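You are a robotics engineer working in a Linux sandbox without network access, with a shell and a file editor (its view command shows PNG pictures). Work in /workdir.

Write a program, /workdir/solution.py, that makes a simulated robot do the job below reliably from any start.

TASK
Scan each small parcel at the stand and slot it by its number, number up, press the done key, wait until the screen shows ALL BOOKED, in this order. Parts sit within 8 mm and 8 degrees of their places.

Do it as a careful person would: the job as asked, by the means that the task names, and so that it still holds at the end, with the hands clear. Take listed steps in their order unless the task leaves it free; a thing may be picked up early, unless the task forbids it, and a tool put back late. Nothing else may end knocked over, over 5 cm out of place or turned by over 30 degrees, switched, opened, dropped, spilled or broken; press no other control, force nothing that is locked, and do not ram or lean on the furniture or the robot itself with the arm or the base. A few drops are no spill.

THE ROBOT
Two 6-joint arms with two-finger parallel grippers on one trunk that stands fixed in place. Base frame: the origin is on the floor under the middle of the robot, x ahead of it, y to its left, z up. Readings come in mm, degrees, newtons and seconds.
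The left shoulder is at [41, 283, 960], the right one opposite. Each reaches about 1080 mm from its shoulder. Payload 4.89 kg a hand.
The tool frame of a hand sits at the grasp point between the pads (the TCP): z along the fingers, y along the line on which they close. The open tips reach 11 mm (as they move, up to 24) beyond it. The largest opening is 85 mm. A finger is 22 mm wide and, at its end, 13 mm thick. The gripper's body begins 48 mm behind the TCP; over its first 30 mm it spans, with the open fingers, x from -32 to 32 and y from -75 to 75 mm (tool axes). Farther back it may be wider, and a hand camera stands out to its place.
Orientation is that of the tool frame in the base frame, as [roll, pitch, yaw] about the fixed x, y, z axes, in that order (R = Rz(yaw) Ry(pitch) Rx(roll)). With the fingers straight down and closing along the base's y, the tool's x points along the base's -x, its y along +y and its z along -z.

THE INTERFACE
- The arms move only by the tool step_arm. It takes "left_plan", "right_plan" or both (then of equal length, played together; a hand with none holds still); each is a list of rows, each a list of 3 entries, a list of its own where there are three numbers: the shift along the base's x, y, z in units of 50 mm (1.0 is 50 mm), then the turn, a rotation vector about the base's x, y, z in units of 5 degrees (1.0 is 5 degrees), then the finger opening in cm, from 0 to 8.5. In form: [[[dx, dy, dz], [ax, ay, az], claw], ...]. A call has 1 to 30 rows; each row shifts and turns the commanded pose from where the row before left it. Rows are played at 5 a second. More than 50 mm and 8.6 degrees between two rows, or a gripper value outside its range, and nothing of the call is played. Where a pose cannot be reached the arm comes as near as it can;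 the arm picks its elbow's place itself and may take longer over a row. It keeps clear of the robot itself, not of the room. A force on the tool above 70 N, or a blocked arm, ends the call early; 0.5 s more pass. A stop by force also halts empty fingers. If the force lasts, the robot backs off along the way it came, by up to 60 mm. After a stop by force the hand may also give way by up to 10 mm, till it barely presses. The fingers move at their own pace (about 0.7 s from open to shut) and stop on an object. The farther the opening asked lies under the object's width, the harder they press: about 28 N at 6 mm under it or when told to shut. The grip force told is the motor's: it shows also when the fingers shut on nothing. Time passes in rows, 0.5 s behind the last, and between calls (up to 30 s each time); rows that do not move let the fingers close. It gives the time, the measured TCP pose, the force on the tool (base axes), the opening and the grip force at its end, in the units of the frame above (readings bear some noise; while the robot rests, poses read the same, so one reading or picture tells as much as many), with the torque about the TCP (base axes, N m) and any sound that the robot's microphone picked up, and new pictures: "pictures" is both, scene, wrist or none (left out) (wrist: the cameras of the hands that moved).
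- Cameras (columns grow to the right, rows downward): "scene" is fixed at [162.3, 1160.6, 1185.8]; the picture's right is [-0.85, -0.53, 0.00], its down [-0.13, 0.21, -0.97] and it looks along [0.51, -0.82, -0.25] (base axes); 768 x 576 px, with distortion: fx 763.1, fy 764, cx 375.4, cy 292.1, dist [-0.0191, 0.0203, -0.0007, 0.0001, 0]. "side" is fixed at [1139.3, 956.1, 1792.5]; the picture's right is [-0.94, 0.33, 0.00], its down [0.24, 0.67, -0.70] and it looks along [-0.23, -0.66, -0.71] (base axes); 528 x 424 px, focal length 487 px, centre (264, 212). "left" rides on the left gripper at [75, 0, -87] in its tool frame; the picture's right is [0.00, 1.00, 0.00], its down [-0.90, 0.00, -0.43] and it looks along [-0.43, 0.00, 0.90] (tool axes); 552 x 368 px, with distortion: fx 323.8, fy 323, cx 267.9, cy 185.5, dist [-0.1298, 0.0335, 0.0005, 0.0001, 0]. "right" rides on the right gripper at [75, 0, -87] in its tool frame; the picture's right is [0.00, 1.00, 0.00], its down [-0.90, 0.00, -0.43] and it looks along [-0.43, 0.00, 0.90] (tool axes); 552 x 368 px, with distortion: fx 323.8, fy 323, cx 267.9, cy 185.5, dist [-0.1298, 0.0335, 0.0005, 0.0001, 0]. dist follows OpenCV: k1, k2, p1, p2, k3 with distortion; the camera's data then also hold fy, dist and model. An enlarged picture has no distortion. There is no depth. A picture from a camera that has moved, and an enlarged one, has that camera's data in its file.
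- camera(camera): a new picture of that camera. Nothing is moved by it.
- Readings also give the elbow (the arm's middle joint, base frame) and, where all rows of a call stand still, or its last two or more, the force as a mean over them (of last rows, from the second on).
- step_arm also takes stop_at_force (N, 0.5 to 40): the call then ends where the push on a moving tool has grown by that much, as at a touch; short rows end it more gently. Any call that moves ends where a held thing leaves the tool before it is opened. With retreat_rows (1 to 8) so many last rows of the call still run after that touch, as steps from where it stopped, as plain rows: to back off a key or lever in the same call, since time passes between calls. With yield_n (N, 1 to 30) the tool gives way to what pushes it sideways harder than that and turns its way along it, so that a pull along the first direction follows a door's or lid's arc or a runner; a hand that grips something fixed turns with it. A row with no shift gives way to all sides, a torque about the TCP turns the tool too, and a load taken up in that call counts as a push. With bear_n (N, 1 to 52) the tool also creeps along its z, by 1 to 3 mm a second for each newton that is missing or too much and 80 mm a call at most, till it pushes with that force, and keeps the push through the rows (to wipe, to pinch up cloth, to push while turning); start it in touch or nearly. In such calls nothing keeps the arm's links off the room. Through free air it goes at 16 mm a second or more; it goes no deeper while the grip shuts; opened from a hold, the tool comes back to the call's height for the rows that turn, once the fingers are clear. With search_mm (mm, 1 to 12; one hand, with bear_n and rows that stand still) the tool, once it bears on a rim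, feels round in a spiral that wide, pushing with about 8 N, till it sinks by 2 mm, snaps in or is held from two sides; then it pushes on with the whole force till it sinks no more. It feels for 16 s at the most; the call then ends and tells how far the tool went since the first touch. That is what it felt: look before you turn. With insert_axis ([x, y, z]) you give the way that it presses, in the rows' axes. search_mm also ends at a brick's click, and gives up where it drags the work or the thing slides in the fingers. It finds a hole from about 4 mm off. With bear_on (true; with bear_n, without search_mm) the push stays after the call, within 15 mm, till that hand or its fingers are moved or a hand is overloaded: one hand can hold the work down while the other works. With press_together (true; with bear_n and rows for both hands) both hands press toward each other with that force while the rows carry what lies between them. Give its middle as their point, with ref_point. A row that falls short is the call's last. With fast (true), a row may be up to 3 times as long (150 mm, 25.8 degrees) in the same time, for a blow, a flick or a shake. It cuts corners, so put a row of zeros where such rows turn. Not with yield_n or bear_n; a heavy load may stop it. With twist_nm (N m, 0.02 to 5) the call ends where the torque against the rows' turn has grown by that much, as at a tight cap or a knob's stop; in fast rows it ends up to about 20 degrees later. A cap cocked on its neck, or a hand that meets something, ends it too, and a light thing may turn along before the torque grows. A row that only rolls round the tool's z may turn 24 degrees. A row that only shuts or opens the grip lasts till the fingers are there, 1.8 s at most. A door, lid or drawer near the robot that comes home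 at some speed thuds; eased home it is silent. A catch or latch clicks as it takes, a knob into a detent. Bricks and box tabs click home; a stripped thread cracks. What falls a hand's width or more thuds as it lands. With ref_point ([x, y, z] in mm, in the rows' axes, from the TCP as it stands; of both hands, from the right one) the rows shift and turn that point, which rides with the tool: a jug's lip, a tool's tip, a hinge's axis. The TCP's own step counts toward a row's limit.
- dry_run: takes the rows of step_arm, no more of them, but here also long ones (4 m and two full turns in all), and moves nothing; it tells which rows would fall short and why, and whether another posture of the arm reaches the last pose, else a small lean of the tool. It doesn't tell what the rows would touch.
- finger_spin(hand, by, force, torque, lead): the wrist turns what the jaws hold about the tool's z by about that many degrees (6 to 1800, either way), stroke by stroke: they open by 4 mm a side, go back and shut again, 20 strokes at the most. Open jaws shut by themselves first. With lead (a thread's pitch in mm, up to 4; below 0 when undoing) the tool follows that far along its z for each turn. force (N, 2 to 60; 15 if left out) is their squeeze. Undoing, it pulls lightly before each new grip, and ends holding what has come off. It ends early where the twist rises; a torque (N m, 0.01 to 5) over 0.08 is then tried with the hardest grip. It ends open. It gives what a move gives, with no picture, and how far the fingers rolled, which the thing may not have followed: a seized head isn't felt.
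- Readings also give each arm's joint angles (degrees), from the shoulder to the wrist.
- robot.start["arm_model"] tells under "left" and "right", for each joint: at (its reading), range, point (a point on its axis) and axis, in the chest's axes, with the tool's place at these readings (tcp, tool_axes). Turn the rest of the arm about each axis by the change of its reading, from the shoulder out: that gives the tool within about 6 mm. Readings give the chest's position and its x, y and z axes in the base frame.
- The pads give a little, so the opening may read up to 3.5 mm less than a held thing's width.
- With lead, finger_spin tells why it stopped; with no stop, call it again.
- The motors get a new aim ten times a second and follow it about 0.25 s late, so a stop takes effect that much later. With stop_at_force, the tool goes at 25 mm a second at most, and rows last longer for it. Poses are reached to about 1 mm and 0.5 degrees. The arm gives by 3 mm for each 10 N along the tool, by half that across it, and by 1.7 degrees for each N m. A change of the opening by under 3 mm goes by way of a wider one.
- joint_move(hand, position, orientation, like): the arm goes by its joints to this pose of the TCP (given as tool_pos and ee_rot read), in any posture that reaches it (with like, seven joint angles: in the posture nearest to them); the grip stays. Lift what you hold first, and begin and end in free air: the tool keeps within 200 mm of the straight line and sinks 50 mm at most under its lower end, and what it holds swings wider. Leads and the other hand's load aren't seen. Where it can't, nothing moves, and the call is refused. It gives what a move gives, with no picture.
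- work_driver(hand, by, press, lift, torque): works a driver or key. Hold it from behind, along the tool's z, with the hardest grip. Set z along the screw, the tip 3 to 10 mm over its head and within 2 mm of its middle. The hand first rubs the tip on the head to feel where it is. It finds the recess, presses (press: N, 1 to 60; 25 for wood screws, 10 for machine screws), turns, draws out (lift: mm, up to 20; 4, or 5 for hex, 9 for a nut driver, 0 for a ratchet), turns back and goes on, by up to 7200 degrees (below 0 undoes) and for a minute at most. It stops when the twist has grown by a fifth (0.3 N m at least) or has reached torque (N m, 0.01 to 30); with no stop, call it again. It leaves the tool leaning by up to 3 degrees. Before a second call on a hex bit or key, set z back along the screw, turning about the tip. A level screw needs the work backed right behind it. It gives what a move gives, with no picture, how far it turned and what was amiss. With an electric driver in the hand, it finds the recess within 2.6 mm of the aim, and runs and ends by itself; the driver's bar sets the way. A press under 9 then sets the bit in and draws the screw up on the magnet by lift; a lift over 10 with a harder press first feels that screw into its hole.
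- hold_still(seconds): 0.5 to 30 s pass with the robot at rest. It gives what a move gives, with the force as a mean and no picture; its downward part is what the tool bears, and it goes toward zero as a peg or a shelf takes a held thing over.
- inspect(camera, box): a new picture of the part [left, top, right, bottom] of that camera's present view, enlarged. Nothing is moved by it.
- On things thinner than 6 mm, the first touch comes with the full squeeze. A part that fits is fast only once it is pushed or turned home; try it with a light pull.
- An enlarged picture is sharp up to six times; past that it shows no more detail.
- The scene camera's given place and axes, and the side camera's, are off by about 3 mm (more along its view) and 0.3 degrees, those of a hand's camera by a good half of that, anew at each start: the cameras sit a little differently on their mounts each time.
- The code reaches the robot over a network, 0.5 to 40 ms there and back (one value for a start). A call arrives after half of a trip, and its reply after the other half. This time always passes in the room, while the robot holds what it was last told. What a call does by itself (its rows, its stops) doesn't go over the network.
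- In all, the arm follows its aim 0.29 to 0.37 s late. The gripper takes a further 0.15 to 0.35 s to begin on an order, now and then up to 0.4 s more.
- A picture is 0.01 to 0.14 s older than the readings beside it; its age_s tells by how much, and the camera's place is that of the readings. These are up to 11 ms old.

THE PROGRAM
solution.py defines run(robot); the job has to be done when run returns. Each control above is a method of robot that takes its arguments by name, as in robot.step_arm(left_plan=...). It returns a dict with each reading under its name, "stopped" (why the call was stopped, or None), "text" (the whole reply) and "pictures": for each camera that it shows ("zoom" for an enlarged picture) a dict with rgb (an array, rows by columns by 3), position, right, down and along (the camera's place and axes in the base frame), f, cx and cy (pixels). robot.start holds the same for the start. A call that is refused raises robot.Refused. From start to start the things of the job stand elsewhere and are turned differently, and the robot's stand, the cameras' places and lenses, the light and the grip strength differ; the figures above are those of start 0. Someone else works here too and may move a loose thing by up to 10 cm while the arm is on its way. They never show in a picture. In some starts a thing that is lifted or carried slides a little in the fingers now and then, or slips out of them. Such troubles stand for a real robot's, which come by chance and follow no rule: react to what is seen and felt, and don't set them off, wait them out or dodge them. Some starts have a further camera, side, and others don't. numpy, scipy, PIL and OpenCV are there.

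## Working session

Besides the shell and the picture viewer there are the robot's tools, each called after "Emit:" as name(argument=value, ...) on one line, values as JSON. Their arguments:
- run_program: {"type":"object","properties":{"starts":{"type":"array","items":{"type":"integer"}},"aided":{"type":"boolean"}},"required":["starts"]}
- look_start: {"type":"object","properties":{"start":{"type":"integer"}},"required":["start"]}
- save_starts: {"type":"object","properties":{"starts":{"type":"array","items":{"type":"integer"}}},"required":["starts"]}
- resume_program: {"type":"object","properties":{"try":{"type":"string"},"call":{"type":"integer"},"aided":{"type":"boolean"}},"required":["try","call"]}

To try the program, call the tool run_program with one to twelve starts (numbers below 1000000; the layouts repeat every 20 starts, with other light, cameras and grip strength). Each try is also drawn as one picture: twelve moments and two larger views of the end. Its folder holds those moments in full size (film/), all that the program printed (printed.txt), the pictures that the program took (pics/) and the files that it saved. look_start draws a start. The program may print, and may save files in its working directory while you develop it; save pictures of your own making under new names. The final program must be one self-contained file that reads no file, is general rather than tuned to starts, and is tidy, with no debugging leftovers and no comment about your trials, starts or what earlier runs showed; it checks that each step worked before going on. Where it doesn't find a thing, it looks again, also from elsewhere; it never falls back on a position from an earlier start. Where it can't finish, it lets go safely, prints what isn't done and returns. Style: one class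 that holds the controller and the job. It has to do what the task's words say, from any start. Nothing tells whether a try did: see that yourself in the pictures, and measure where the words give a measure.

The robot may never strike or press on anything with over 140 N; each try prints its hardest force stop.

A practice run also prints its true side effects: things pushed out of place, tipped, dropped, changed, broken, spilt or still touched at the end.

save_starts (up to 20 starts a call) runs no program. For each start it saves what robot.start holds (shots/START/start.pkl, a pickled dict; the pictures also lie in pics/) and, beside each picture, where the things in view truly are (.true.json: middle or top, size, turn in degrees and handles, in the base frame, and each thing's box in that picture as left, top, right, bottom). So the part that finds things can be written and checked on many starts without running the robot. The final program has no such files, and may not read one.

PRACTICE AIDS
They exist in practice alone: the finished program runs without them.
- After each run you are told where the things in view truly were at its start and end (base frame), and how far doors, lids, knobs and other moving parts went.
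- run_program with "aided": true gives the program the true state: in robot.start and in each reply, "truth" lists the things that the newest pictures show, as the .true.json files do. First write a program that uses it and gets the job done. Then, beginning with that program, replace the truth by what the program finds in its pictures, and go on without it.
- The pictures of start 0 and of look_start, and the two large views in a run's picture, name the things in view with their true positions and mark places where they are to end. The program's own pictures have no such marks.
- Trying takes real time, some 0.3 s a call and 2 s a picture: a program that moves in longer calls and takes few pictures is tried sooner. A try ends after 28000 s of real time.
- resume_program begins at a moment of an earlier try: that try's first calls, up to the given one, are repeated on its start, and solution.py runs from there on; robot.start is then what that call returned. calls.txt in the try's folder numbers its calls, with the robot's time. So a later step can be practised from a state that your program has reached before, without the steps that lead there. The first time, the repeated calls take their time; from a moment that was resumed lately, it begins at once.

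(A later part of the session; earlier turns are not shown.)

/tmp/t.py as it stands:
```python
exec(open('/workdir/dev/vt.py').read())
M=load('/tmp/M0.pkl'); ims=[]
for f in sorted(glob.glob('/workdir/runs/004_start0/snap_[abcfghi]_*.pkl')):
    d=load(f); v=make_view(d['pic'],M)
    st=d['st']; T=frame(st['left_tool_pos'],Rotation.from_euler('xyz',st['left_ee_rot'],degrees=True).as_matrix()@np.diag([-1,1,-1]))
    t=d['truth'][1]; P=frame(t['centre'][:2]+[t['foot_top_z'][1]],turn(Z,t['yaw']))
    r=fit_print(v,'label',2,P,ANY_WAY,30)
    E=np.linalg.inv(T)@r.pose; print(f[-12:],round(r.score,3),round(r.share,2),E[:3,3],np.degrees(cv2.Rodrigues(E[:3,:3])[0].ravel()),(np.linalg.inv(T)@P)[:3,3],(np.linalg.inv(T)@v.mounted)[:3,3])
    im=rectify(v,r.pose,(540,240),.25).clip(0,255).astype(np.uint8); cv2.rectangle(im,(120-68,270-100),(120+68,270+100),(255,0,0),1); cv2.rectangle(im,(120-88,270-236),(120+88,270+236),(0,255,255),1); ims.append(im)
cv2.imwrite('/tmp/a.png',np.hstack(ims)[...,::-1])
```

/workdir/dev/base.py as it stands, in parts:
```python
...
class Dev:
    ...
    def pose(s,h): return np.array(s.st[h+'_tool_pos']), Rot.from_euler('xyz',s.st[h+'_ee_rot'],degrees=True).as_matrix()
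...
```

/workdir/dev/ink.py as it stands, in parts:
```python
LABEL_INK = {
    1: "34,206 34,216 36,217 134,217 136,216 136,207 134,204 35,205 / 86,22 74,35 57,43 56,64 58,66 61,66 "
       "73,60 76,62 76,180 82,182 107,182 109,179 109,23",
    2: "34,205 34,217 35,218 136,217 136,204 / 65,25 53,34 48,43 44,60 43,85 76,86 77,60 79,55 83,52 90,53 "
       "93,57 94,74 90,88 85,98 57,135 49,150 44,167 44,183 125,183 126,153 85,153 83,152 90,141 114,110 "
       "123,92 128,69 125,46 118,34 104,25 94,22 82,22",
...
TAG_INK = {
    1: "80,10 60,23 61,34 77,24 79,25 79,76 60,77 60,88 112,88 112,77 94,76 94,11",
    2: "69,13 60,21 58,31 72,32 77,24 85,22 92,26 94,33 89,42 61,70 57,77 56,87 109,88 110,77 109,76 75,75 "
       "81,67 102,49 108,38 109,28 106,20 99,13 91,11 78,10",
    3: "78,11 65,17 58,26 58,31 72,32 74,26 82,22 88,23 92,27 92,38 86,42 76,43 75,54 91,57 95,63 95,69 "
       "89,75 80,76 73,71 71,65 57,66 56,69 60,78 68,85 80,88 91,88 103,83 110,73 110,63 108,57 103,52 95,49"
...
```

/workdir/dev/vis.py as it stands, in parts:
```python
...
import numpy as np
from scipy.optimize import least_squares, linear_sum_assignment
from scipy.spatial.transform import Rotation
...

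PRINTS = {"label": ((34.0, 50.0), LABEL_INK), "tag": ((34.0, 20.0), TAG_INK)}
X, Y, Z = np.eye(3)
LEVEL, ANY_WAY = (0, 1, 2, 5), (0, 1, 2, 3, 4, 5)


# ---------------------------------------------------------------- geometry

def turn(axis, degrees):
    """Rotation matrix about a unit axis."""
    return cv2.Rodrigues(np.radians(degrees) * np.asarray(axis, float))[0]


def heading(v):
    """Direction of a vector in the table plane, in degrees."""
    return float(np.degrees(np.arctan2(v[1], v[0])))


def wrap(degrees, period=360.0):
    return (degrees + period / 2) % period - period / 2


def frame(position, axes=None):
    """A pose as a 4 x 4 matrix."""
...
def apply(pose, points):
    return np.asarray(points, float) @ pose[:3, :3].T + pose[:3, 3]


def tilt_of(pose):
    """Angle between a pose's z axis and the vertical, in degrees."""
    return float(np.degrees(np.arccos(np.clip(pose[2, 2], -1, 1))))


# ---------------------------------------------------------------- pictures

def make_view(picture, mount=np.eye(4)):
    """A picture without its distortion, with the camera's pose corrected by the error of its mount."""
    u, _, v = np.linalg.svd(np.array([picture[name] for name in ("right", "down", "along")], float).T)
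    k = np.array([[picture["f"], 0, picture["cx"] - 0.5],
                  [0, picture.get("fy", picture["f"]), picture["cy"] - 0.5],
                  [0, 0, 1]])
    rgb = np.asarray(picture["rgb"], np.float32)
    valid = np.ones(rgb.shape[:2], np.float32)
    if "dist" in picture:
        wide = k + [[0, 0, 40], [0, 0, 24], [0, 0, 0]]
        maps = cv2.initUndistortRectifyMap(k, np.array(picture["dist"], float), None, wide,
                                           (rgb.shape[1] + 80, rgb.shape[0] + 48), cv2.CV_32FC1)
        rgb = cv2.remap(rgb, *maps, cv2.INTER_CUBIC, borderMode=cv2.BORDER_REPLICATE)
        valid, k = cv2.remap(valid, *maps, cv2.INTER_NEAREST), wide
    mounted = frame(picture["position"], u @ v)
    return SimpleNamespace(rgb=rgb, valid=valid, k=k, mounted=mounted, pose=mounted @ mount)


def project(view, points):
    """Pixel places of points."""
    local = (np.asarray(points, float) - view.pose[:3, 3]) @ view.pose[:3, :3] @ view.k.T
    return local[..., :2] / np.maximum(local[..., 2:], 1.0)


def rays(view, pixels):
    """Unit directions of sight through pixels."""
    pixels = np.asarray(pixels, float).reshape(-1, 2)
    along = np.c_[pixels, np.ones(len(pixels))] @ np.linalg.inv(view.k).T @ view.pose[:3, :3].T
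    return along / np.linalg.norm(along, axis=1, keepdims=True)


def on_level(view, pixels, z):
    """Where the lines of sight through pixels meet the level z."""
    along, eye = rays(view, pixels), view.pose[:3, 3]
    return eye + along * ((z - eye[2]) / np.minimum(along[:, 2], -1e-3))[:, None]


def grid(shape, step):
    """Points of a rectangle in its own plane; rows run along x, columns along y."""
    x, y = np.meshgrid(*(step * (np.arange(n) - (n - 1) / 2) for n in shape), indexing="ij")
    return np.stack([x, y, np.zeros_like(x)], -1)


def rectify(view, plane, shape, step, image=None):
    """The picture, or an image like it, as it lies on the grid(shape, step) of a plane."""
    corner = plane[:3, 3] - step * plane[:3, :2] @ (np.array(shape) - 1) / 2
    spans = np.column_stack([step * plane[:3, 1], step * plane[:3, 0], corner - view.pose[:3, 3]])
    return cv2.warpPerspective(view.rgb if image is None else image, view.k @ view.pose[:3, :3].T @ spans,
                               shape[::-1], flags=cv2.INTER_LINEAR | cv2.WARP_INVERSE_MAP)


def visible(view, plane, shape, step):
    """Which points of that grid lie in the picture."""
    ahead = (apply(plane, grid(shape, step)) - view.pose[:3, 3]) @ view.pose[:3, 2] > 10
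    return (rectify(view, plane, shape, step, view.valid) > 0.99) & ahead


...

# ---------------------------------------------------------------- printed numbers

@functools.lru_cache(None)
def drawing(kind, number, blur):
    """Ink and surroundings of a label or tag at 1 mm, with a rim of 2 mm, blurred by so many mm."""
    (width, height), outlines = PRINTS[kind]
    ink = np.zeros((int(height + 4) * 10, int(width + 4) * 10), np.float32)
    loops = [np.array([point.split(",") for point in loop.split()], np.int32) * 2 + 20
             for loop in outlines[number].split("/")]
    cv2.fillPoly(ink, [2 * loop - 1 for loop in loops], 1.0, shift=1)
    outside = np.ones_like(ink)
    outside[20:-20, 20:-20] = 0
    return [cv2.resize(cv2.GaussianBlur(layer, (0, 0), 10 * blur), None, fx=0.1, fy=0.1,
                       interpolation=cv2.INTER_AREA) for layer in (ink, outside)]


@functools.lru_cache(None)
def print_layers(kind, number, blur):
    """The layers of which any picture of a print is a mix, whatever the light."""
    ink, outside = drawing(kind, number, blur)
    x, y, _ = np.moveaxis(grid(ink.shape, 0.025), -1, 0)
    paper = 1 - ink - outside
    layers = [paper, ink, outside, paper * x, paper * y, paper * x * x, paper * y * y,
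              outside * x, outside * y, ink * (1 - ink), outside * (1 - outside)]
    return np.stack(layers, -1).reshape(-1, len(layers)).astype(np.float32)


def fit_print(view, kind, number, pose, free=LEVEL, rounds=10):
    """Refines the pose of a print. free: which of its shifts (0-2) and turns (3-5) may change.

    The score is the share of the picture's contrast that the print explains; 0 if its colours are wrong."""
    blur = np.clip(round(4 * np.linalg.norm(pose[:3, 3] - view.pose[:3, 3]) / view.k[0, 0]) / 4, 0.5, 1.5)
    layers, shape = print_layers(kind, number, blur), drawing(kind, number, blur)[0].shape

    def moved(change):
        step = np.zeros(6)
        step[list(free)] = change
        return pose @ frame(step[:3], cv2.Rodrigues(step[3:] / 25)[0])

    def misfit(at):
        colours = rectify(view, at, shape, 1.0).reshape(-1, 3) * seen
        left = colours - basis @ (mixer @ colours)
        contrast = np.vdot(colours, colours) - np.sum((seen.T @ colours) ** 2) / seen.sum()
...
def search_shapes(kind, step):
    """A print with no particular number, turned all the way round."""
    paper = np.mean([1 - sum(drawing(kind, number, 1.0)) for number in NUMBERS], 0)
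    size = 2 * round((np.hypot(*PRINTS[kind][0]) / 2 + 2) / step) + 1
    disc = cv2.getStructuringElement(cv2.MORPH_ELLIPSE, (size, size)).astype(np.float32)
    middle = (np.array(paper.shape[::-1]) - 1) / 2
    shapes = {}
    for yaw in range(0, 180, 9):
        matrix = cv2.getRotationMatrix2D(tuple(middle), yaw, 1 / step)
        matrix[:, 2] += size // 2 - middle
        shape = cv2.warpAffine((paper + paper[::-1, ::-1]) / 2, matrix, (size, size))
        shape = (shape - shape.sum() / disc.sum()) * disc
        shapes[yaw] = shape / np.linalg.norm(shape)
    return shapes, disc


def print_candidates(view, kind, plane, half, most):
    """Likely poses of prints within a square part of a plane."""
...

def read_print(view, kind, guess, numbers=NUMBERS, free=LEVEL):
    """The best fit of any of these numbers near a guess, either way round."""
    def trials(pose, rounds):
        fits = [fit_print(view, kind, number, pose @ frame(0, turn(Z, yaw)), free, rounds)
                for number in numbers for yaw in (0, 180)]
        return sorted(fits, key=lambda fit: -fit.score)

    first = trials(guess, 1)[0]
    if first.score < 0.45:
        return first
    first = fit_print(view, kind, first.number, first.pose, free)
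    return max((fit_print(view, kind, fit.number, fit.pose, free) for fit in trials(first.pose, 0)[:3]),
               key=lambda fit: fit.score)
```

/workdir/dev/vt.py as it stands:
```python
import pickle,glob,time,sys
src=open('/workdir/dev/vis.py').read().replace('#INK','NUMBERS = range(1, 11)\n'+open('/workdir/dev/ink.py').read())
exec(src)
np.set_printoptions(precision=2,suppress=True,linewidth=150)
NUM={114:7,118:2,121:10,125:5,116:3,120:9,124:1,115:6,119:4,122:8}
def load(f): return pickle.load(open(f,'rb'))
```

View /tmp/a.png

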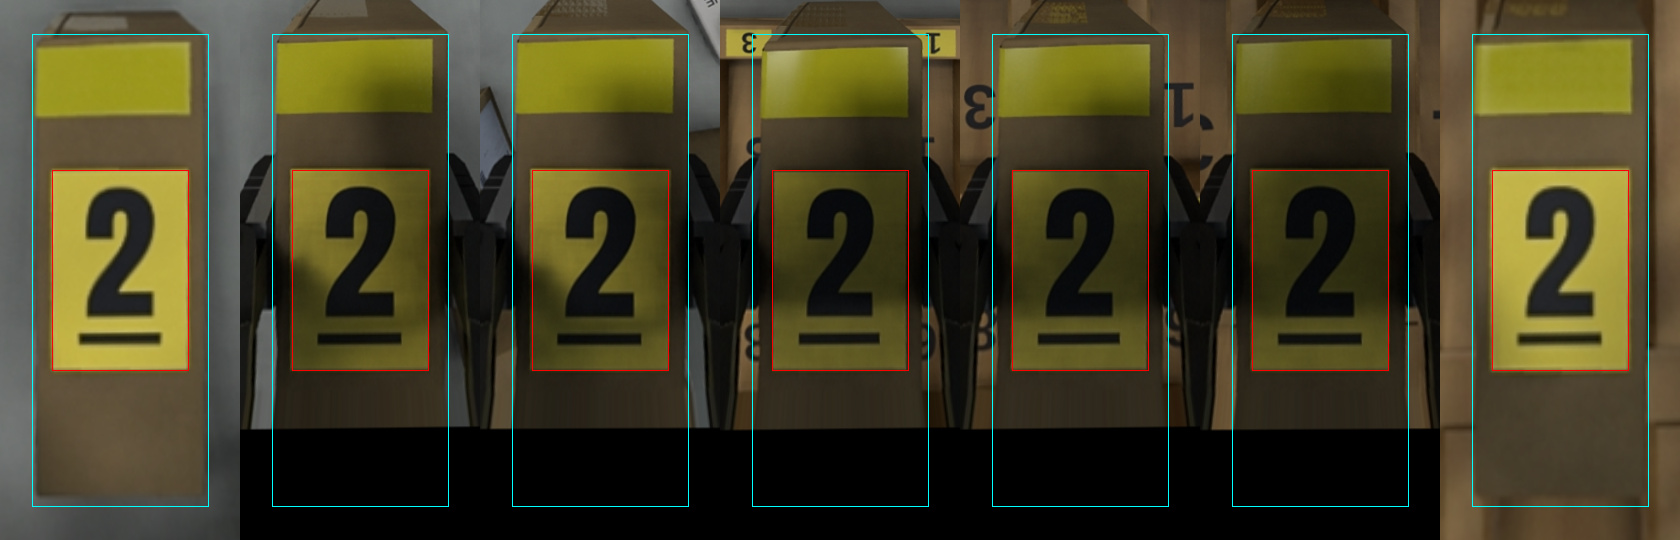

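```bash
cd /workdir; python3 - <<'EOF'
s=open('dev/vis.py').read()
a=s.index('@functools.lru_cache(None)\ndef drawing'); b=s.index('@functools.lru_cache(None)\ndef search_shapes')
s=s[:a]+'''@functools.lru_cache(None)
def drawing(kind, number, step):
    """Ink and surroundings of a label or tag on a grid, with a rim of 2 mm, blurred as a camera would."""
    (width, height), outlines = PRINTS[kind]
    ink = np.zeros((int(height + 4) * 10, int(width + 4) * 10), np.float32)
    loops = [np.array([point.split(",") for point in loop.split()], np.int32) * 2 + 20
             for loop in outlines[number].split("/")]
    cv2.fillPoly(ink, [2 * loop - 1 for loop in loops], 1.0, shift=1)
    outside = np.ones_like(ink)
    outside[20:-20, 20:-20] = 0
    return [cv2.resize(cv2.GaussianBlur(layer, (0, 0), 8 * step), None, fx=0.1 / step, fy=0.1 / step,
                       interpolation=cv2.INTER_AREA) for layer in (ink, outside)]


def detail(image, step):
    """An image less its soft shading."""
    return image - cv2.blur(image, (2 * round(2.5 / step) + 1,) * 2)


@functools.lru_cache(None)
def print_layers(kind, number, step):
    """The layers of which the detail in any picture of a print is a mix, whatever the light."""
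    ink, outside = drawing(kind, number, step)
    x, y, _ = np.moveaxis(grid(ink.shape, step / 40), -1, 0)
    layers = [ink, outside, ink * x, ink * y, outside * x, outside * y, ink * (1 - ink), outside * (1 - outside)]
    return np.stack([detail(layer.astype(np.float32), step).ravel() for layer in layers], -1)


def fit_print(view, kind, number, pose, tilting=False, rounds=10):
    """Refines the pose of a print; its plane keeps its slope unless tilting.

    The score is the share of the picture's detail that the print explains; 0 if its colours are wrong."""
    sight = pose[:3, 3] - view.pose[:3, 3]
    step = 0.5 if np.linalg.norm(sight) < 0.5 * view.k[0, 0] and rounds > 1 else 1.0
    layers, (ink, outside) = print_layers(kind, number, step), drawing(kind, number, step)
    fit = SimpleNamespace(number=number, pose=pose, score=0.0, share=0.0, view=view)

    def moved(change):
        """Each unit of change shifts the print's edges in the picture by about one step."""
        change = step * np.append(change, (0, 0))
        shift = fit.pose[:3, :2] @ change[:2] + sight * change[2] / 20
        return frame(shift + fit.pose[:3, 3], fit.pose[:3, :3] @ cv2.Rodrigues(change[[4, 5, 3]] / (8, 8, 20))[0])

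    def misfit(at):
        found = detail(rectify(view, at, ink.shape, step, view.log), step).reshape(-1, 3) * seen
        return (found - basis @ (mixer @ found)).ravel() / np.sqrt(np.vdot(found, found) + 0.01)

    for round_ in range(rounds + 1):
        seen = visible(view, fit.pose, ink.shape, step).reshape(-1, 1).astype(np.float32)
        if seen.mean() < 0.4:
            return fit
        basis = layers * seen
        mixer = np.linalg.inv(basis.T @ basis + 1e-3 * np.eye(8, dtype=np.float32)) @ basis.T
        error = misfit(fit.pose)
        if round_ == rounds:
            break
        units = np.eye(6 if tilting else 4)
        slopes = np.stack([misfit(moved(unit / 2)) - misfit(moved(-unit / 2)) for unit in units])
        change = -np.linalg.solve(slopes @ slopes.T + 1e-5 * units, slopes @ error)
        change *= min(1.0, 2 / (np.abs(change).max() + 1e-9))
        gain = min((1, 2, 4), key=lambda gain: np.linalg.norm(misfit(moved(gain * change))))
        fit.pose = moved(gain * change)
        if gain * np.abs(change).max() < 0.02:
            break
    colours, seen = rectify(view, fit.pose, ink.shape, step), seen.reshape(ink.shape)
    paper, dark = (np.tensordot(part * seen, colours, 2) / (np.sum(part * seen) + 1e-3)
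                   for part in (1 - ink - outside, ink))
    if 0.8 * paper[1] < paper[0] < 1.45 * paper[1] and paper[2] < 0.75 * paper[1] and dark[1] < 0.9 * paper[1]:
        fit.score, fit.share = 1 - float(error @ error), float(seen.mean())
    return fit


'''+s[b:]
s=s.replace("return SimpleNamespace(rgb=rgb, valid=valid, k=k, mounted=mounted, pose=mounted @ mount)","log = cv2.GaussianBlur(np.log(np.maximum(rgb, 0) + 25), (0, 0), 0.6)\n    return SimpleNamespace(rgb=rgb, log=log, valid=valid, k=k, mounted=mounted, pose=mounted @ mount)")
s=s.replace('LEVEL, ANY_WAY = (0, 1, 2, 5), (0, 1, 2, 3, 4, 5)\n','')
a=s.index('def read_print')
s=s[:a]+'''def read_print(view, kind, guess, numbers=NUMBERS, tilting=False):
    """The best fit of any of these numbers near a guess, either way round."""
    def trials(pose, rounds):
        fits = [fit_print(view, kind, number, pose @ frame(0, turn(Z, yaw)), False, rounds)
                for number in numbers for yaw in (0, 180)]
        return sorted(fits, key=lambda fit: -fit.score)

    first = trials(guess, 1)[0]
    if first.score < 0.15:
        return first
    first = fit_print(view, kind, first.number, first.pose, tilting)
    return max((fit_print(view, kind, fit.number, fit.pose, tilting) for fit in trials(first.pose, 0)[:3]),
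               key=lambda fit: fit.score)
'''
open('dev/vis.py','w').write(s)
EOF
sed -i 's/ANY_WAY,30/True,30/' /tmp/t.py; python3 /tmp/t.py
cat > /tmp/t2.py <<'EOF'
exec(open('/workdir/dev/vt.py').read())
for f in sorted(glob.glob('/workdir/runs/006_start*/snap_sv[1456].pkl')):
    d=load(f); v=make_view(d['pic']); t0=time.time()
    T={NUM[t['size'][0]]:t for t in d['truth'] if t['name']=='small parcel'}
    c=on_level(v,[[316,194]],822)[0]; good=[];bad=[]
    for g in print_candidates(v,'label',frame(c),330,16):
        r=read_print(v,'label',g)
        t=T[r.number]; e=r.pose[:3,3]-(t['centre'][:2]+[t['foot_top_z'][1]]); a=wrap(heading(r.pose[:,0])-t['yaw'])
        if np.linalg.norm(e)<15 and abs(a)<5: good.append((r.score,e[2]))
        else: bad.append((round(r.score,2),round(r.share,2),round(r.pose[2,3])))
    good=np.array(good)
    print(f[-16:],round(time.time()-t0,1),len(good),good[:,0].min().round(2),good[:,1].mean().round(1),good[:,1].std().round(1),[b for b in bad if b[0]>.4],len(bad))
EOF
python3 /tmp/t2.py
```

```text
ap_a_pre.pkl 0.884 1.0 [ -0.92  -0.53 -89.44] [ 0.36  1.58 -0.52] [  0.28  -1.21 -93.7 ] [-74.51   0.55  87.  ]
p_b_grip.pkl 0.932 1.0 [-0.17  0.31 16.61] [ 0.2   0.38 -0.47] [ 0.54  0.05 14.9 ] [-74.55   0.41  86.8 ]
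p_c_lift.pkl 0.93 1.0 [-0.23  0.31 17.21] [ 0.18  0.46 -0.45] [ 0.49 -0.31 14.7 ] [-74.55   0.41  87.4 ]
p_f_back.pkl 0.562 1.0 [ 1.67  0.33 14.47] [-0.28  2.46 -0.15] [ 0.57 -0.36 14.9 ] [-74.15   0.38  87.17]
p_g_over.pkl 0.937 1.0 [-0.46 -0.05 16.9 ] [ 0.16  0.54 -0.41] [ 0.45  0.2  15.6 ] [-74.6    0.04  86.96]
nap_h_in.pkl 0.936 1.0 [ 1.63  0.05 15.4 ] [ 0.23  0.08 -0.41] [ 1.05  0.2  14.9 ] [-74.     0.14  86.86]
p_i_done.pkl 0.915 1.0 [ 33.09  -1.67 -89.75] [ 0.51 -1.51 -0.81] [ 31.26  -1.26 -87.74] [-74.46   0.21  86.71]
rt0/snap_sv1.pkl 2.7 6 0.61 -2.0 3.2 [] 2
rt0/snap_sv4.pkl 2.8 8 0.6 -3.2 1.5 [] 1
rt0/snap_sv5.pkl 2.7 7 0.62 -3.4 2.1 [] 2
rt0/snap_sv6.pkl 3.4 10 0.65 -1.9 2.1 [] 1
t16/snap_sv1.pkl 2.1 4 0.46 -4.7 1.2 [] 2
t16/snap_sv4.pkl 3.0 8 0.74 3.3 1.6 [] 3
t16/snap_sv5.pkl 2.6 9 0.87 2.7 1.3 [] 2
t16/snap_sv6.pkl 2.9 8 0.41 3.2 1.7 [] 2
rt4/snap_sv1.pkl 1.7 4 0.64 1.5 0.4 [] 1
rt4/snap_sv4.pkl 3.0 9 0.75 -0.4 1.2 [(0.6, 1.0, 810)] 2
rt4/snap_sv5.pkl 3.0 6 0.9 -0.3 1.0 [(0.44, 0.96, 829)] 6
rt4/snap_sv6.pkl 2.6 7 0.84 -0.4 1.4 [] 2
rt9/snap_sv1.pkl 2.5 7 0.67 -1.4 1.4 [] 1
rt9/snap_sv4.pkl 1.9 5 0.46 3.9 2.9 [(0.51, 1.0, 837)] 2
rt9/snap_sv5.pkl 1.9 3 0.78 5.6 1.0 [(0.62, 0.85, 837), (0.41, 1.0, 833)] 2
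rt9/snap_sv6.pkl 3.3 8 0.62 4.4 2.3 [(0.48, 0.97, 832)] 4
```

```bash
cd /workdir; cat > /tmp/t3.py <<'EOF'
exec(open('/workdir/dev/vt.py').read())
M=load('/tmp/M0.pkl'); ims=[]
for f in sorted(glob.glob('/workdir/runs/004_start0/snap_[af]_*.pkl')):
    d=load(f); v=make_view(d['pic'],M)
    st=d['st']; T=frame(st['left_tool_pos'],Rotation.from_euler('xyz',st['left_ee_rot'],degrees=True).as_matrix()@np.diag([-1,1,-1]))
    t=d['truth'][1]; P=frame(t['centre'][:2]+[t['foot_top_z'][1]],turn(Z,t['yaw']))
    for k in range(2,14):
        r=fit_print(v,'label',2,P,False,k)
        E=np.linalg.inv(T)@r.pose; print(k,round(r.score,3),E[:3,3],end=' | ')
    print()
EOF
python3 /tmp/t3.py
```

```text
2 0.888 [  0.24  -0.51 -92.15] | 3 0.889 [  0.34  -0.55 -92.46] | 4 0.891 [  0.45  -0.56 -92.56] | 5 0.891 [  0.47  -0.56 -92.67] | 6 0.891 [  0.47  -0.56 -92.69] | 7 0.891 [  0.47  -0.56 -92.69] | 8 0.891 [  0.47  -0.56 -92.69] | 9 0.891 [  0.47  -0.56 -92.69] | 10 0.891 [  0.47  -0.56 -92.69] | 11 0.891 [  0.47  -0.56 -92.69] | 12 0.891 [  0.47  -0.56 -92.69] | 13 0.891 [  0.47  -0.56 -92.69] | 
2 0.646 [ 3.04  0.35 13.51] | 3 0.89 [ 2.37  0.21 14.64] | 4 0.926 [ 1.72  0.21 15.29] | 5 0.933 [ 1.13  0.23 15.82] | 6 0.933 [ 1.11  0.22 15.84] | 7 0.933 [ 1.11  0.22 15.84] | 8 0.933 [ 1.11  0.22 15.84] | 9 0.933 [ 1.11  0.22 15.84] | 10 0.933 [ 1.11  0.22 15.84] | 11 0.933 [ 1.11  0.22 15.84] | 12 0.933 [ 1.11  0.22 15.84] | 13 0.933 [ 1.11  0.22 15.84] | 
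```

```bash
cd /workdir; python3 - <<'EOF'
s=open('dev/vis.py').read()
a=s.index('@functools.lru_cache(None)\ndef drawing'); b=s.index('@functools.lru_cache(None)\ndef search_shapes')
s=s[:a]+'''def ink_loops(kind, number):
    """Outlines of the ink in mm from the print's middle; x runs down the print, y across it."""
    size, outlines = PRINTS[kind]
    return [(np.array([point.split(",") for point in loop.split()], float) / 5 - np.array(size) / 2)[:, ::-1]
            for loop in outlines[number].split("/")]


@functools.lru_cache(None)
def drawing(kind, number):
    """Ink and surroundings of a label or tag at 1 mm, with a rim of 2 mm, blurred as a camera would."""
    size = np.array(PRINTS[kind][0]) + 4
    ink = np.zeros(10 * size[::-1], np.float32)
    cv2.fillPoly(ink, [np.int32(10 * loop[:, ::-1] + 5 * size) for loop in ink_loops(kind, number)], 1.0)
    outside = np.ones_like(ink)
    outside[20:-20, 20:-20] = 0
    return [cv2.resize(cv2.GaussianBlur(layer, (0, 0), 8), size, interpolation=cv2.INTER_AREA)
            for layer in (ink, outside)]


@functools.lru_cache(None)
def print_edges(kind, number):
    """Points along the edges of a print, their normals toward the bare paper, and which lie on its border."""
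    width, height = PRINTS[kind][0]
    border = np.array([[-1, -1], [-1, 1], [1, 1], [1, -1]]) * (height / 2, width / 2)
    points, normals, on_border = [], [], []
    for loop in [border] + ink_loops(kind, number):
        closed = np.vstack([loop, loop[:1]])
        way = np.r_[0, np.cumsum(np.linalg.norm(np.diff(closed, axis=0), axis=1))]
        before, here, after = (np.column_stack([np.interp((np.arange(0.5, way[-1]) + ahead) % way[-1], way, line)
                                                for line in closed.T]) for ahead in (-1.2, 0, 1.2))
        straight = np.linalg.norm(after - before, axis=1) > 2.3
        points.append(here[straight])
        normals.append((after - before)[straight] @ [[0, 1], [-1, 0]] / 2.4)
        on_border.append(np.full(straight.sum(), loop is border))
    points, normals = np.vstack(points), np.vstack(normals)
    blank = sum(drawing(kind, number))
    sides = [map_coordinates(blank, (points + side * 0.7 * normals + (np.array(blank.shape) - 1) / 2).T, order=1)
             for side in (1, -1)]
    normals *= np.sign(sides[1] - sides[0])[:, None]
    return np.pad(points, ((0, 0), (0, 1))), np.pad(normals, ((0, 0), (0, 1))), np.concatenate(on_border)


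def align_print(view, kind, number, pose, tilting=False, reaches=(3, 3, 2, 1.5, 1, 1, 1)):
    """Moves a print's pose until its edges lie on those of the picture; it keeps its slope unless tilting."""
    points, normals, on_border = print_edges(kind, number)
    stations = np.linspace(-1, 1, 17)
    free = [0, 1, 2, 5, 6, 7] + [3, 4] * tilting
    for reach in reaches:
        eye = apply(np.linalg.inv(pose), view.pose[:3, 3])
        if eye[2] < 15:
            break
        reach = max(reach, 2.2 * np.linalg.norm(eye) / view.k[0, 0])
        lines = points[:, None] + reach * stations[:, None] * normals[:, None]
        pixels = project(view, apply(pose, lines)).astype(np.float32)
        colours = cv2.remap(view.rgb, pixels, None, cv2.INTER_LINEAR)
        inside = cv2.remap(view.valid, pixels, None, cv2.INTER_LINEAR).min(1) > 0.99
        profile = colours[..., 1] - 0.9 * on_border[:, None] * colours[..., 2]
        rise = np.maximum(np.diff(profile, axis=1), 0)
        peak = np.maximum(rise - 0.4 * rise.max(1, keepdims=True), 0) + 1e-6
        offset = reach * (peak @ (stations[1:] + stations[:-1]) / 2) / peak.sum(1)
        trust = inside * np.clip(3 * rise.sum(1) / (colours[..., 1].max(1) + 5) - 0.3, 0, 1) ** 2
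        if trust.sum() < 20:
            break
        sight = (points - eye) / -eye[2]
        push = normals - np.sum(normals * sight, 1, keepdims=True) * Z
        slopes = np.column_stack([push, np.cross(points, push), on_border, ~on_border])[:, free]
        damping = np.diag([1e-3, 1e-3, 1e-3, 1, 1, 1, 30, 1])[np.ix_(free, free)]
        weights, change = trust, np.zeros(8)
        for _ in range(3):
            weighted = slopes.T * weights
            change[free] = np.linalg.solve(weighted @ slopes + damping, weighted @ offset)
            weights = trust / (1 + ((offset - slopes @ change[free]) / (0.2 * reach)) ** 2)
        pose = pose @ frame(change[:3], cv2.Rodrigues(change[3:6])[0])
    return pose


def rate_print(view, kind, number, pose):
    """A sighting of a print: how well the picture agrees with it (0 to 1), and the share of it in view."""
    ink, outside = drawing(kind, number)
    seen = visible(view, pose, ink.shape, 1.0)
    fit = SimpleNamespace(number=number, pose=pose, score=0.0, share=float(seen.mean()), view=view)
    face = seen & (outside < 0.1)
    if fit.share < 0.4 or np.sum(ink[face] > 0.5) < 30:
        return fit
    colours = rectify(view, pose, ink.shape, 1.0)
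    paper = (face & (ink < 0.2)).astype(np.float32)
    light = cv2.GaussianBlur(colours[..., 1] * paper, (0, 0), 4) / (cv2.GaussianBlur(paper, (0, 0), 4) + 1e-4)
    red, green, blue = colours[paper > 0].mean(0)
    if 0.8 * green < red < 1.45 * green and blue < 0.75 * green:
        shade = (colours[..., 1] / (light + 1))[face]
        fit.score = float(-np.mean((shade - shade.mean()) * ink[face]) / (shade.std() * ink[face].std() + 1e-3))
    return fit


def fit_print(view, kind, number, pose, tilting=False):
    return rate_print(view, kind, number, align_print(view, kind, number, pose, tilting))


'''+s[b:]
s=s.replace("log = cv2.GaussianBlur(np.log(np.maximum(rgb, 0) + 25), (0, 0), 0.6)\n    return SimpleNamespace(rgb=rgb, log=log,","return SimpleNamespace(rgb=cv2.GaussianBlur(rgb, (0, 0), 0.6),")
s=s.replace("drawing(kind, number, 1.0)","drawing(kind, number)").replace("(34.0, 50.0)","(34, 50)").replace("(34.0, 20.0)","(34, 20)")
s=s.replace("from scipy.optimize","from scipy.ndimage import map_coordinates\nfrom scipy.optimize")
a=s.index('def read_print')
s=s[:a]+'''def read_print(view, kind, guess, numbers=NUMBERS, tilting=False):
    """The best fit of any of these numbers near a guess, either way round."""
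    def ranked(pose):
        fits = [rate_print(view, kind, number, pose @ frame(0, turn(Z, yaw)))
                for number in numbers for yaw in (0, 180)]
        return sorted(fits, key=lambda fit: -fit.score)

    best = ranked(guess)[0]
    for _ in range(2):
        if best.score < 0.2:
            break
        fits = [fit_print(view, kind, fit.number, fit.pose, tilting) for fit in ranked(best.pose)[:3]]
        best = max(fits, key=lambda fit: fit.score)
    return best
'''
open('dev/vis.py','w').write(s)
EOF
sed -i 's/True,30/True/' /tmp/t.py; python3 /tmp/t.py; sed -i 's/b\[0\]>.4/b[0]>.6/' /tmp/t2.py; python3 /tmp/t2.py
```

```text
ap_a_pre.pkl 0.984 1.0 [  0.44  -0.53 -92.5 ] [ 0.15 -0.1  -0.56] [  0.28  -1.21 -93.7 ] [-74.51   0.55  87.  ]
p_b_grip.pkl 0.96 1.0 [ 0.67  0.34 15.82] [ 0.01 -0.15 -0.5 ] [ 0.54  0.05 14.9 ] [-74.55   0.41  86.8 ]
p_c_lift.pkl 0.956 1.0 [ 0.64  0.34 16.39] [-0.   -0.12 -0.48] [ 0.49 -0.31 14.7 ] [-74.55   0.41  87.4 ]
p_f_back.pkl 0.968 1.0 [ 0.88  0.24 16.09] [-0.    0.01 -0.45] [ 0.57 -0.36 14.9 ] [-74.15   0.38  87.17]
p_g_over.pkl 0.969 1.0 [ 0.52 -0.03 15.98] [ 0.06 -0.06 -0.42] [ 0.45  0.2  15.6 ] [-74.6    0.04  86.96]
nap_h_in.pkl 0.969 1.0 [ 1.26  0.07 15.78] [ 0.02  0.15 -0.44] [ 1.05  0.2  14.9 ] [-74.     0.14  86.86]
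p_i_done.pkl 0.983 1.0 [ 31.35  -1.6  -86.87] [ 0.01 -0.34 -0.78] [ 31.26  -1.26 -87.74] [-74.46   0.21  86.71]
rt0/snap_sv1.pkl 2.0 6 0.6 1.4 1.5 [] 2
rt0/snap_sv4.pkl 2.2 8 0.93 3.5 2.5 [] 1
rt0/snap_sv5.pkl 2.1 7 0.95 2.6 2.0 [] 2
rt0/snap_sv6.pkl 2.6 10 0.95 3.2 1.6 [] 1
t16/snap_sv1.pkl 1.6 4 0.75 1.7 2.2 [] 2
t16/snap_sv4.pkl 2.3 8 0.96 5.1 1.3 [] 3
t16/snap_sv5.pkl 2.2 9 0.98 3.6 1.0 [] 2
t16/snap_sv6.pkl 2.1 8 0.8 5.0 0.5 [] 2
rt4/snap_sv1.pkl 1.2 4 0.94 7.5 2.0 [] 1
rt4/snap_sv4.pkl 2.6 9 0.97 1.1 0.9 [] 2
rt4/snap_sv5.pkl 2.2 6 0.99 0.6 0.9 [(0.83, 0.83, 813)] 6
rt4/snap_sv6.pkl 1.9 7 0.98 0.7 0.7 [(0.62, 1.0, 822)] 2
rt9/snap_sv1.pkl 1.7 7 0.83 2.5 1.8 [] 1
rt9/snap_sv4.pkl 1.6 4 0.91 9.7 2.3 [(0.95, 1.0, 832), (0.72, 1.0, 833)] 3
rt9/snap_sv5.pkl 1.5 3 0.96 9.3 0.2 [(0.78, 0.84, 840)] 3
rt9/snap_sv6.pkl 2.8 8 0.95 8.4 1.6 [(0.76, 0.96, 841)] 4
```

```bash
cd /workdir; python3 - <<'EOF'
s=open('dev/vis.py').read()
# split into parts that are joined by dev/build.py
a=s.index('# ---------------------------------------------------------------- geometry'); b=s.index('# ---------------------------------------------------------------- pictures')
open('dev/p1_geometry.py','w').write(s[a:b]+'''def shifted(pose, shift):
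    return frame(pose[:3, 3] + shift, pose[:3, :3])


def level_pose(position, yaw):
    return frame(position, turn(Z, yaw))


def hand_pose(position, yaw=0.0, pitch=0.0, roll=0.0):
    """A hand's pose. Its z points to the wrist, its y is the closing line, and the camera is on its -x side."""
    return frame(position, turn(Z, yaw) @ turn(Y, -pitch) @ turn(X, roll))


def aimed(eye, target):
    """The hand's pose that puts its camera at eye, with the target in sight and clear of the fingers."""
    sight = np.subtract(target, eye)
    pitch = np.degrees(np.arctan2(np.hypot(*sight[:2]), -sight[2])) - CAMERA_SLOPE + 3
    return hand_pose(eye, heading(sight), pitch) @ frame(-CAMERA_PLACE)


def box(low, high):
    """A box, as the matrix that maps the cube from -1 to 1 onto it."""
    return frame(np.add(high, low) / 2, np.diag(np.subtract(high, low) / 2))


def gap(these, those):
    """The narrowest gap between two sets of boxes, along the best separating axis; below 0 if they overlap."""
    if not len(these) or not len(those):
        return np.inf
    these, those = np.broadcast_arrays(np.asarray(these)[:, None], np.asarray(those)[None])
    first, second = (boxes[..., :3, :3].swapaxes(-1, -2) for boxes in (these, those))
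    edges = np.concatenate([first, second], -2)
    across = np.cross(first[..., :, None, :], second[..., None, :, :]).reshape(*first.shape[:2], 9, 3)
    axes = np.concatenate([edges, across + 1e-3 * Z], -2)
    axes = axes / np.linalg.norm(axes, axis=-1, keepdims=True)
    apart = np.abs(axes @ (these - those)[..., :3, 3:])[..., 0]
    return float((apart - np.abs(axes @ edges.swapaxes(-1, -2)).sum(-1)).max(-1).min())


@functools.lru_cache(None)
def gripper_boxes(opening):
    """The gripper in the hand's frame: three boxes for each finger, then links, body, camera and plug."""
    half = opening / 2
    joint = 74.4 - np.sqrt(57.15 ** 2 - (half - 4.9) ** 2)
    side = [box((-11, half, joint - 43), (11, half + 13, joint - 12)),
            box((-14, half, joint - 12), (14, half + 17, joint + 8)),
            box((-14, half + 10, joint - 4), (14, half + 32, joint + 14)),
            box((-20, 58, 30), (20, 77, 95))]
    return np.array([np.diag([1, sign, 1, 1]) @ part for part in side for sign in (1, -1)]
                    + [box((-32, -45, 46), (32, 45, 100)), box((-40, -40, 100), (40, 40, 290)),
                       box((-100, -15, 80), (-35, 15, 125)), box((35, -15, 78), (55, 15, 120))])


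def parcel_box(height):
    """The room that a parcel may take, in the frame of its label."""
    return box((-PARCEL_LENGTH / 2, -PARCEL_WIDTH / 2, -height), (PARCEL_LENGTH / 2, PARCEL_WIDTH / 2, 0))


def arm_geometry(model, chest):
    """The base and the link lengths of an arm."""
    points, axes = np.array(model["point"], float), np.array(model["axis"], float)
    tool = np.array(model["tool_axes"], float)[2]
    to_wrist = (model["tcp"] - points[5]) @ tool
    links = sum(np.linalg.norm(np.cross(points[end] - points[begin], axes[1])) for begin, end in ((1, 3), (3, 4)))
    return SimpleNamespace(base=points[0] + chest, links=links, to_wrist=to_wrist,
                           offset=(model["tcp"] - to_wrist * tool - points[0]) @ axes[1],
                           across_wrist=abs((points[6] - points[4]) @ axes[5]))


def arm_posture(arm, pose):
    """For a pose of the hand: the arm's direction, how much reach it has to spare, and the wrist's roll."""
    up = pose[:3, 2]
    wrist = pose[:3, 3] + arm.to_wrist * up - arm.base
    azimuth = heading(wrist) - np.degrees(np.arcsin(np.clip(arm.offset / np.hypot(*wrist[:2]), -1, 1)))
    normal = turn(Z, azimuth)[:, 1]
    ahead = np.cross(normal, up)
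    ahead /= np.linalg.norm(ahead)
    spare = arm.links - np.linalg.norm(np.cross(wrist - arm.across_wrist * ahead, normal))
    return azimuth, spare, heading((pose[:3, 0] @ ahead, -pose[:3, 1] @ ahead))


''')
c=s.index('# ---------------------------------------------------------------- printed numbers')
pic=s[b:c]+'''def hide(view, boxes):
    """Marks what lies behind these boxes as not seen."""
    for part in boxes:
        outline = cv2.convexHull(np.int32(project(view, apply(part, CORNERS)).clip(-5000, 5000)))
        cv2.fillConvexPoly(view.valid, outline, 0)


def triangulate(sightings):
    """The point nearest to the lines of sight of (view, pixel) pairs, and its farthest miss; None if too alike."""
    lines = [(view.pose[:3, 3], rays(view, pixel)[0]) for view, pixel in sightings]
    across = [np.eye(3) - np.outer(along, along) for _, along in lines]
    if len(lines) < 2 or np.linalg.eigvalsh(sum(across))[0] < 0.01:
        return None, np.inf
    point = np.linalg.solve(sum(across), sum(part @ eye for part, (eye, _) in zip(across, lines)))
    return point, max(np.linalg.norm(part @ (point - eye)) for part, (eye, _) in zip(across, lines))


def largest_patch(view, mask, least):
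    """The pixels of the largest patch of a mask, if it is large enough and wholly in sight."""
    count, patches, stats, _ = cv2.connectedComponentsWithStats(np.uint8(mask))
    if count < 2 or stats[1:, cv2.CC_STAT_AREA].max() < least:
        return None
    patch = patches == 1 + stats[1:, cv2.CC_STAT_AREA].argmax()
    if view.valid[cv2.dilate(np.uint8(patch), np.ones((7, 7))) > 0].min() < 1:
        return None
    return np.argwhere(patch)[:, ::-1].astype(float)


def red_window(view):
    red, green, blue = np.moveaxis(view.rgb, -1, 0)
    return largest_patch(view, (red > 130) & (np.maximum(green, blue) < 0.3 * red), 30)


def count_line(view):
    """The screen's line of green letters on black."""
    red, green, blue = np.moveaxis(view.rgb, -1, 0)
    ground = cv2.morphologyEx(green, cv2.MORPH_OPEN, np.ones((11, 11)))
    letters = (green - ground > 45) & (ground < 0.55 * green) & (green - red > 25) & (green - blue > 12)
    return largest_patch(view, cv2.morphologyEx(np.uint8(letters), cv2.MORPH_CLOSE, np.ones((5, 21))), 200)


def locate_bar(sightings):
    """The pose of a level bar from its pixels in several views; x points away from the cameras."""
    point, miss = triangulate([(view, pixels.mean(0)) for view, pixels in sightings])
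    if miss > 10:
        return None
    yaws = []
    for view, pixels in sightings:
        middle = pixels.mean(0)
        along = np.linalg.svd(pixels - middle, full_matrices=False)[2][0] * np.ptp(pixels, axis=0).max() / 2
        ends = on_level(view, [middle - along, middle + along], point[2])
        away = np.cross(ends[1] - ends[0], Z)
        yaws.append(away * np.sign(away @ (point - view.pose[:3, 3])))
    return level_pose(point, heading(sum(yaws)))


def green_key(view, z):
    """The place of a round green key in a pale housing, whose top is at the level z; or None."""
    plane, shape = frame(on_level(view, view.k[:2, 2], z)[0]), (600, 700)
    red, green, blue = np.moveaxis(rectify(view, plane, shape, 1.0), -1, 0)
    mask = (green > 1.5 * red + 5) & (green > 1.2 * blue) & (green > 45) & visible(view, plane, shape, 1.0)
    for outline in cv2.findContours(np.uint8(mask), cv2.RETR_EXTERNAL, cv2.CHAIN_APPROX_NONE)[0]:
        (column, row), radius = cv2.minEnclosingCircle(outline)
        if 10 < radius < 20 and cv2.contourArea(outline) > 0.7 * np.pi * radius ** 2:
            ring = cv2.circle(np.zeros(shape, np.uint8), (round(column), round(row)), round(radius) + 5, 1, 2) > 0
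            if np.median(red[ring] / (green[ring] + 1)) > 0.8 and np.median(red[ring]) > 50:
                return apply(plane, (row - (shape[0] - 1) / 2, column - (shape[1] - 1) / 2, 0))
    return None


'''
open('dev/p2_pictures.py','w').write(pic)
open('dev/p3_prints.py','w').write(s[c:]+'''

def fit_mount(fits):
    """The error of a camera's mount, and the places of the prints, from sightings of them from several sides."""
    numbers = [number for number in NUMBERS if sum(fit.number == number for fit in fits) > 2]
    fits = [fit for fit in fits if fit.number in numbers]
    if len(numbers) < 3:
        return None, {}
    which = [numbers.index(fit.number) for fit in fits]
    cameras = np.linalg.inv([fit.view.mounted for fit in fits])
    seen = np.array([apply(np.linalg.inv(fit.view.pose), fit.pose[:3, 3]) for fit in fits])

    def mount_of(values):
        return frame(values[:3], cv2.Rodrigues(np.radians(values[3:6]))[0])

    def misses(values):
        places = np.c_[values[6:].reshape(-1, 3)[which], np.ones(len(fits))]
        local = (np.linalg.inv(mount_of(values)) @ cameras @ places[..., None])[:, :3, 0]
        angles = local[:, :2] / local[:, 2:] - seen[:, :2] / seen[:, 2:]
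        return np.r_[1200 * angles.ravel(), values[:3] / 6, values[3:6] / 0.5]

    guess = [np.median([fit.pose[:3, 3] for fit in fits if fit.number == number], 0) for number in numbers]
    values = np.r_[np.zeros(6), np.ravel(guess)]
    for loss, scale in (("soft_l1", 2.0), ("cauchy", 1.5)):
        values = least_squares(misses, values, loss=loss, f_scale=scale, max_nfev=60).x
    if np.median(np.abs(misses(values))) > 2:
        return None, {}
    return mount_of(values), dict(zip(numbers, values[6:].reshape(-1, 3)))


def tag_place(number):
    """Where a slot's tag is on the tray; x runs from a tag to its slot."""
    row, column = divmod(number - 1, 5)
    return np.array([row * ROW_PITCH, -column * SLOT_PITCH, 0])


def tag_pose(tray, number):
    return tray @ level_pose(tag_place(number), 180)


def tray_through(places):
    """The pose of the tray whose tags lie nearest to these places, and the farthest miss."""
    model, seen = np.array([tag_place(number) for number in places]), np.array(list(places.values()))
    moments = (model - model.mean(0)).T @ (seen - seen.mean(0))
    axes = turn(Z, heading((moments[0, 0] + moments[1, 1], moments[0, 1] - moments[1, 0])))
    tray = frame(seen.mean(0) - axes @ model.mean(0), axes)
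    return tray, np.linalg.norm(apply(tray, model) - seen, axis=1).max()


def tags_in(view, tray):
    """The tags that a view shows near where this tray would have them."""
    plane = frame(apply(tray, tag_place(3) + ROW_PITCH / 2 * X))
    candidates, fits = print_candidates(view, "tag", plane, 200, 24), []
    for number in NUMBERS:
        expected = tag_pose(tray, number)
        near = [pose[:3, 3] - expected[:3, 3] for pose in candidates if distance(pose, expected) < 20]
        if near:
            fits.append(fit_print(view, "tag", number, shifted(expected, near[0])))
    return [fit for fit in fits if fit.score > 0.8 and fit.share > 0.99]


def tray_in(view, z):
    """The rough pose of the tray, if a view shows most of its tags near the level z."""
    for guess in print_candidates(view, "tag", frame(on_level(view, view.k[:2, 2], z)[0]), 330, 12):
        fit = read_print(view, "tag", guess)
        if fit.score > 0.8:
            fits = tags_in(view, fit.pose @ np.linalg.inv(tag_pose(np.eye(4), fit.number)))
            if len(fits) > 4:
                return tray_through({fit.number: fit.pose[:3, 3] for fit in fits})[0]
    return None


''')
EOF
cat >> dev/p1_geometry.py <<'EOF'
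def distance(pose, other):
    """How far apart two poses are in the table plane."""
    return float(np.linalg.norm(pose[:2, 3] - other[:2, 3]))


EOF
cat > dev/p0_head.py <<'EOF'
"""Books in small parcels: scans each at the stand, stands it in its numbered slot, then presses the done key.

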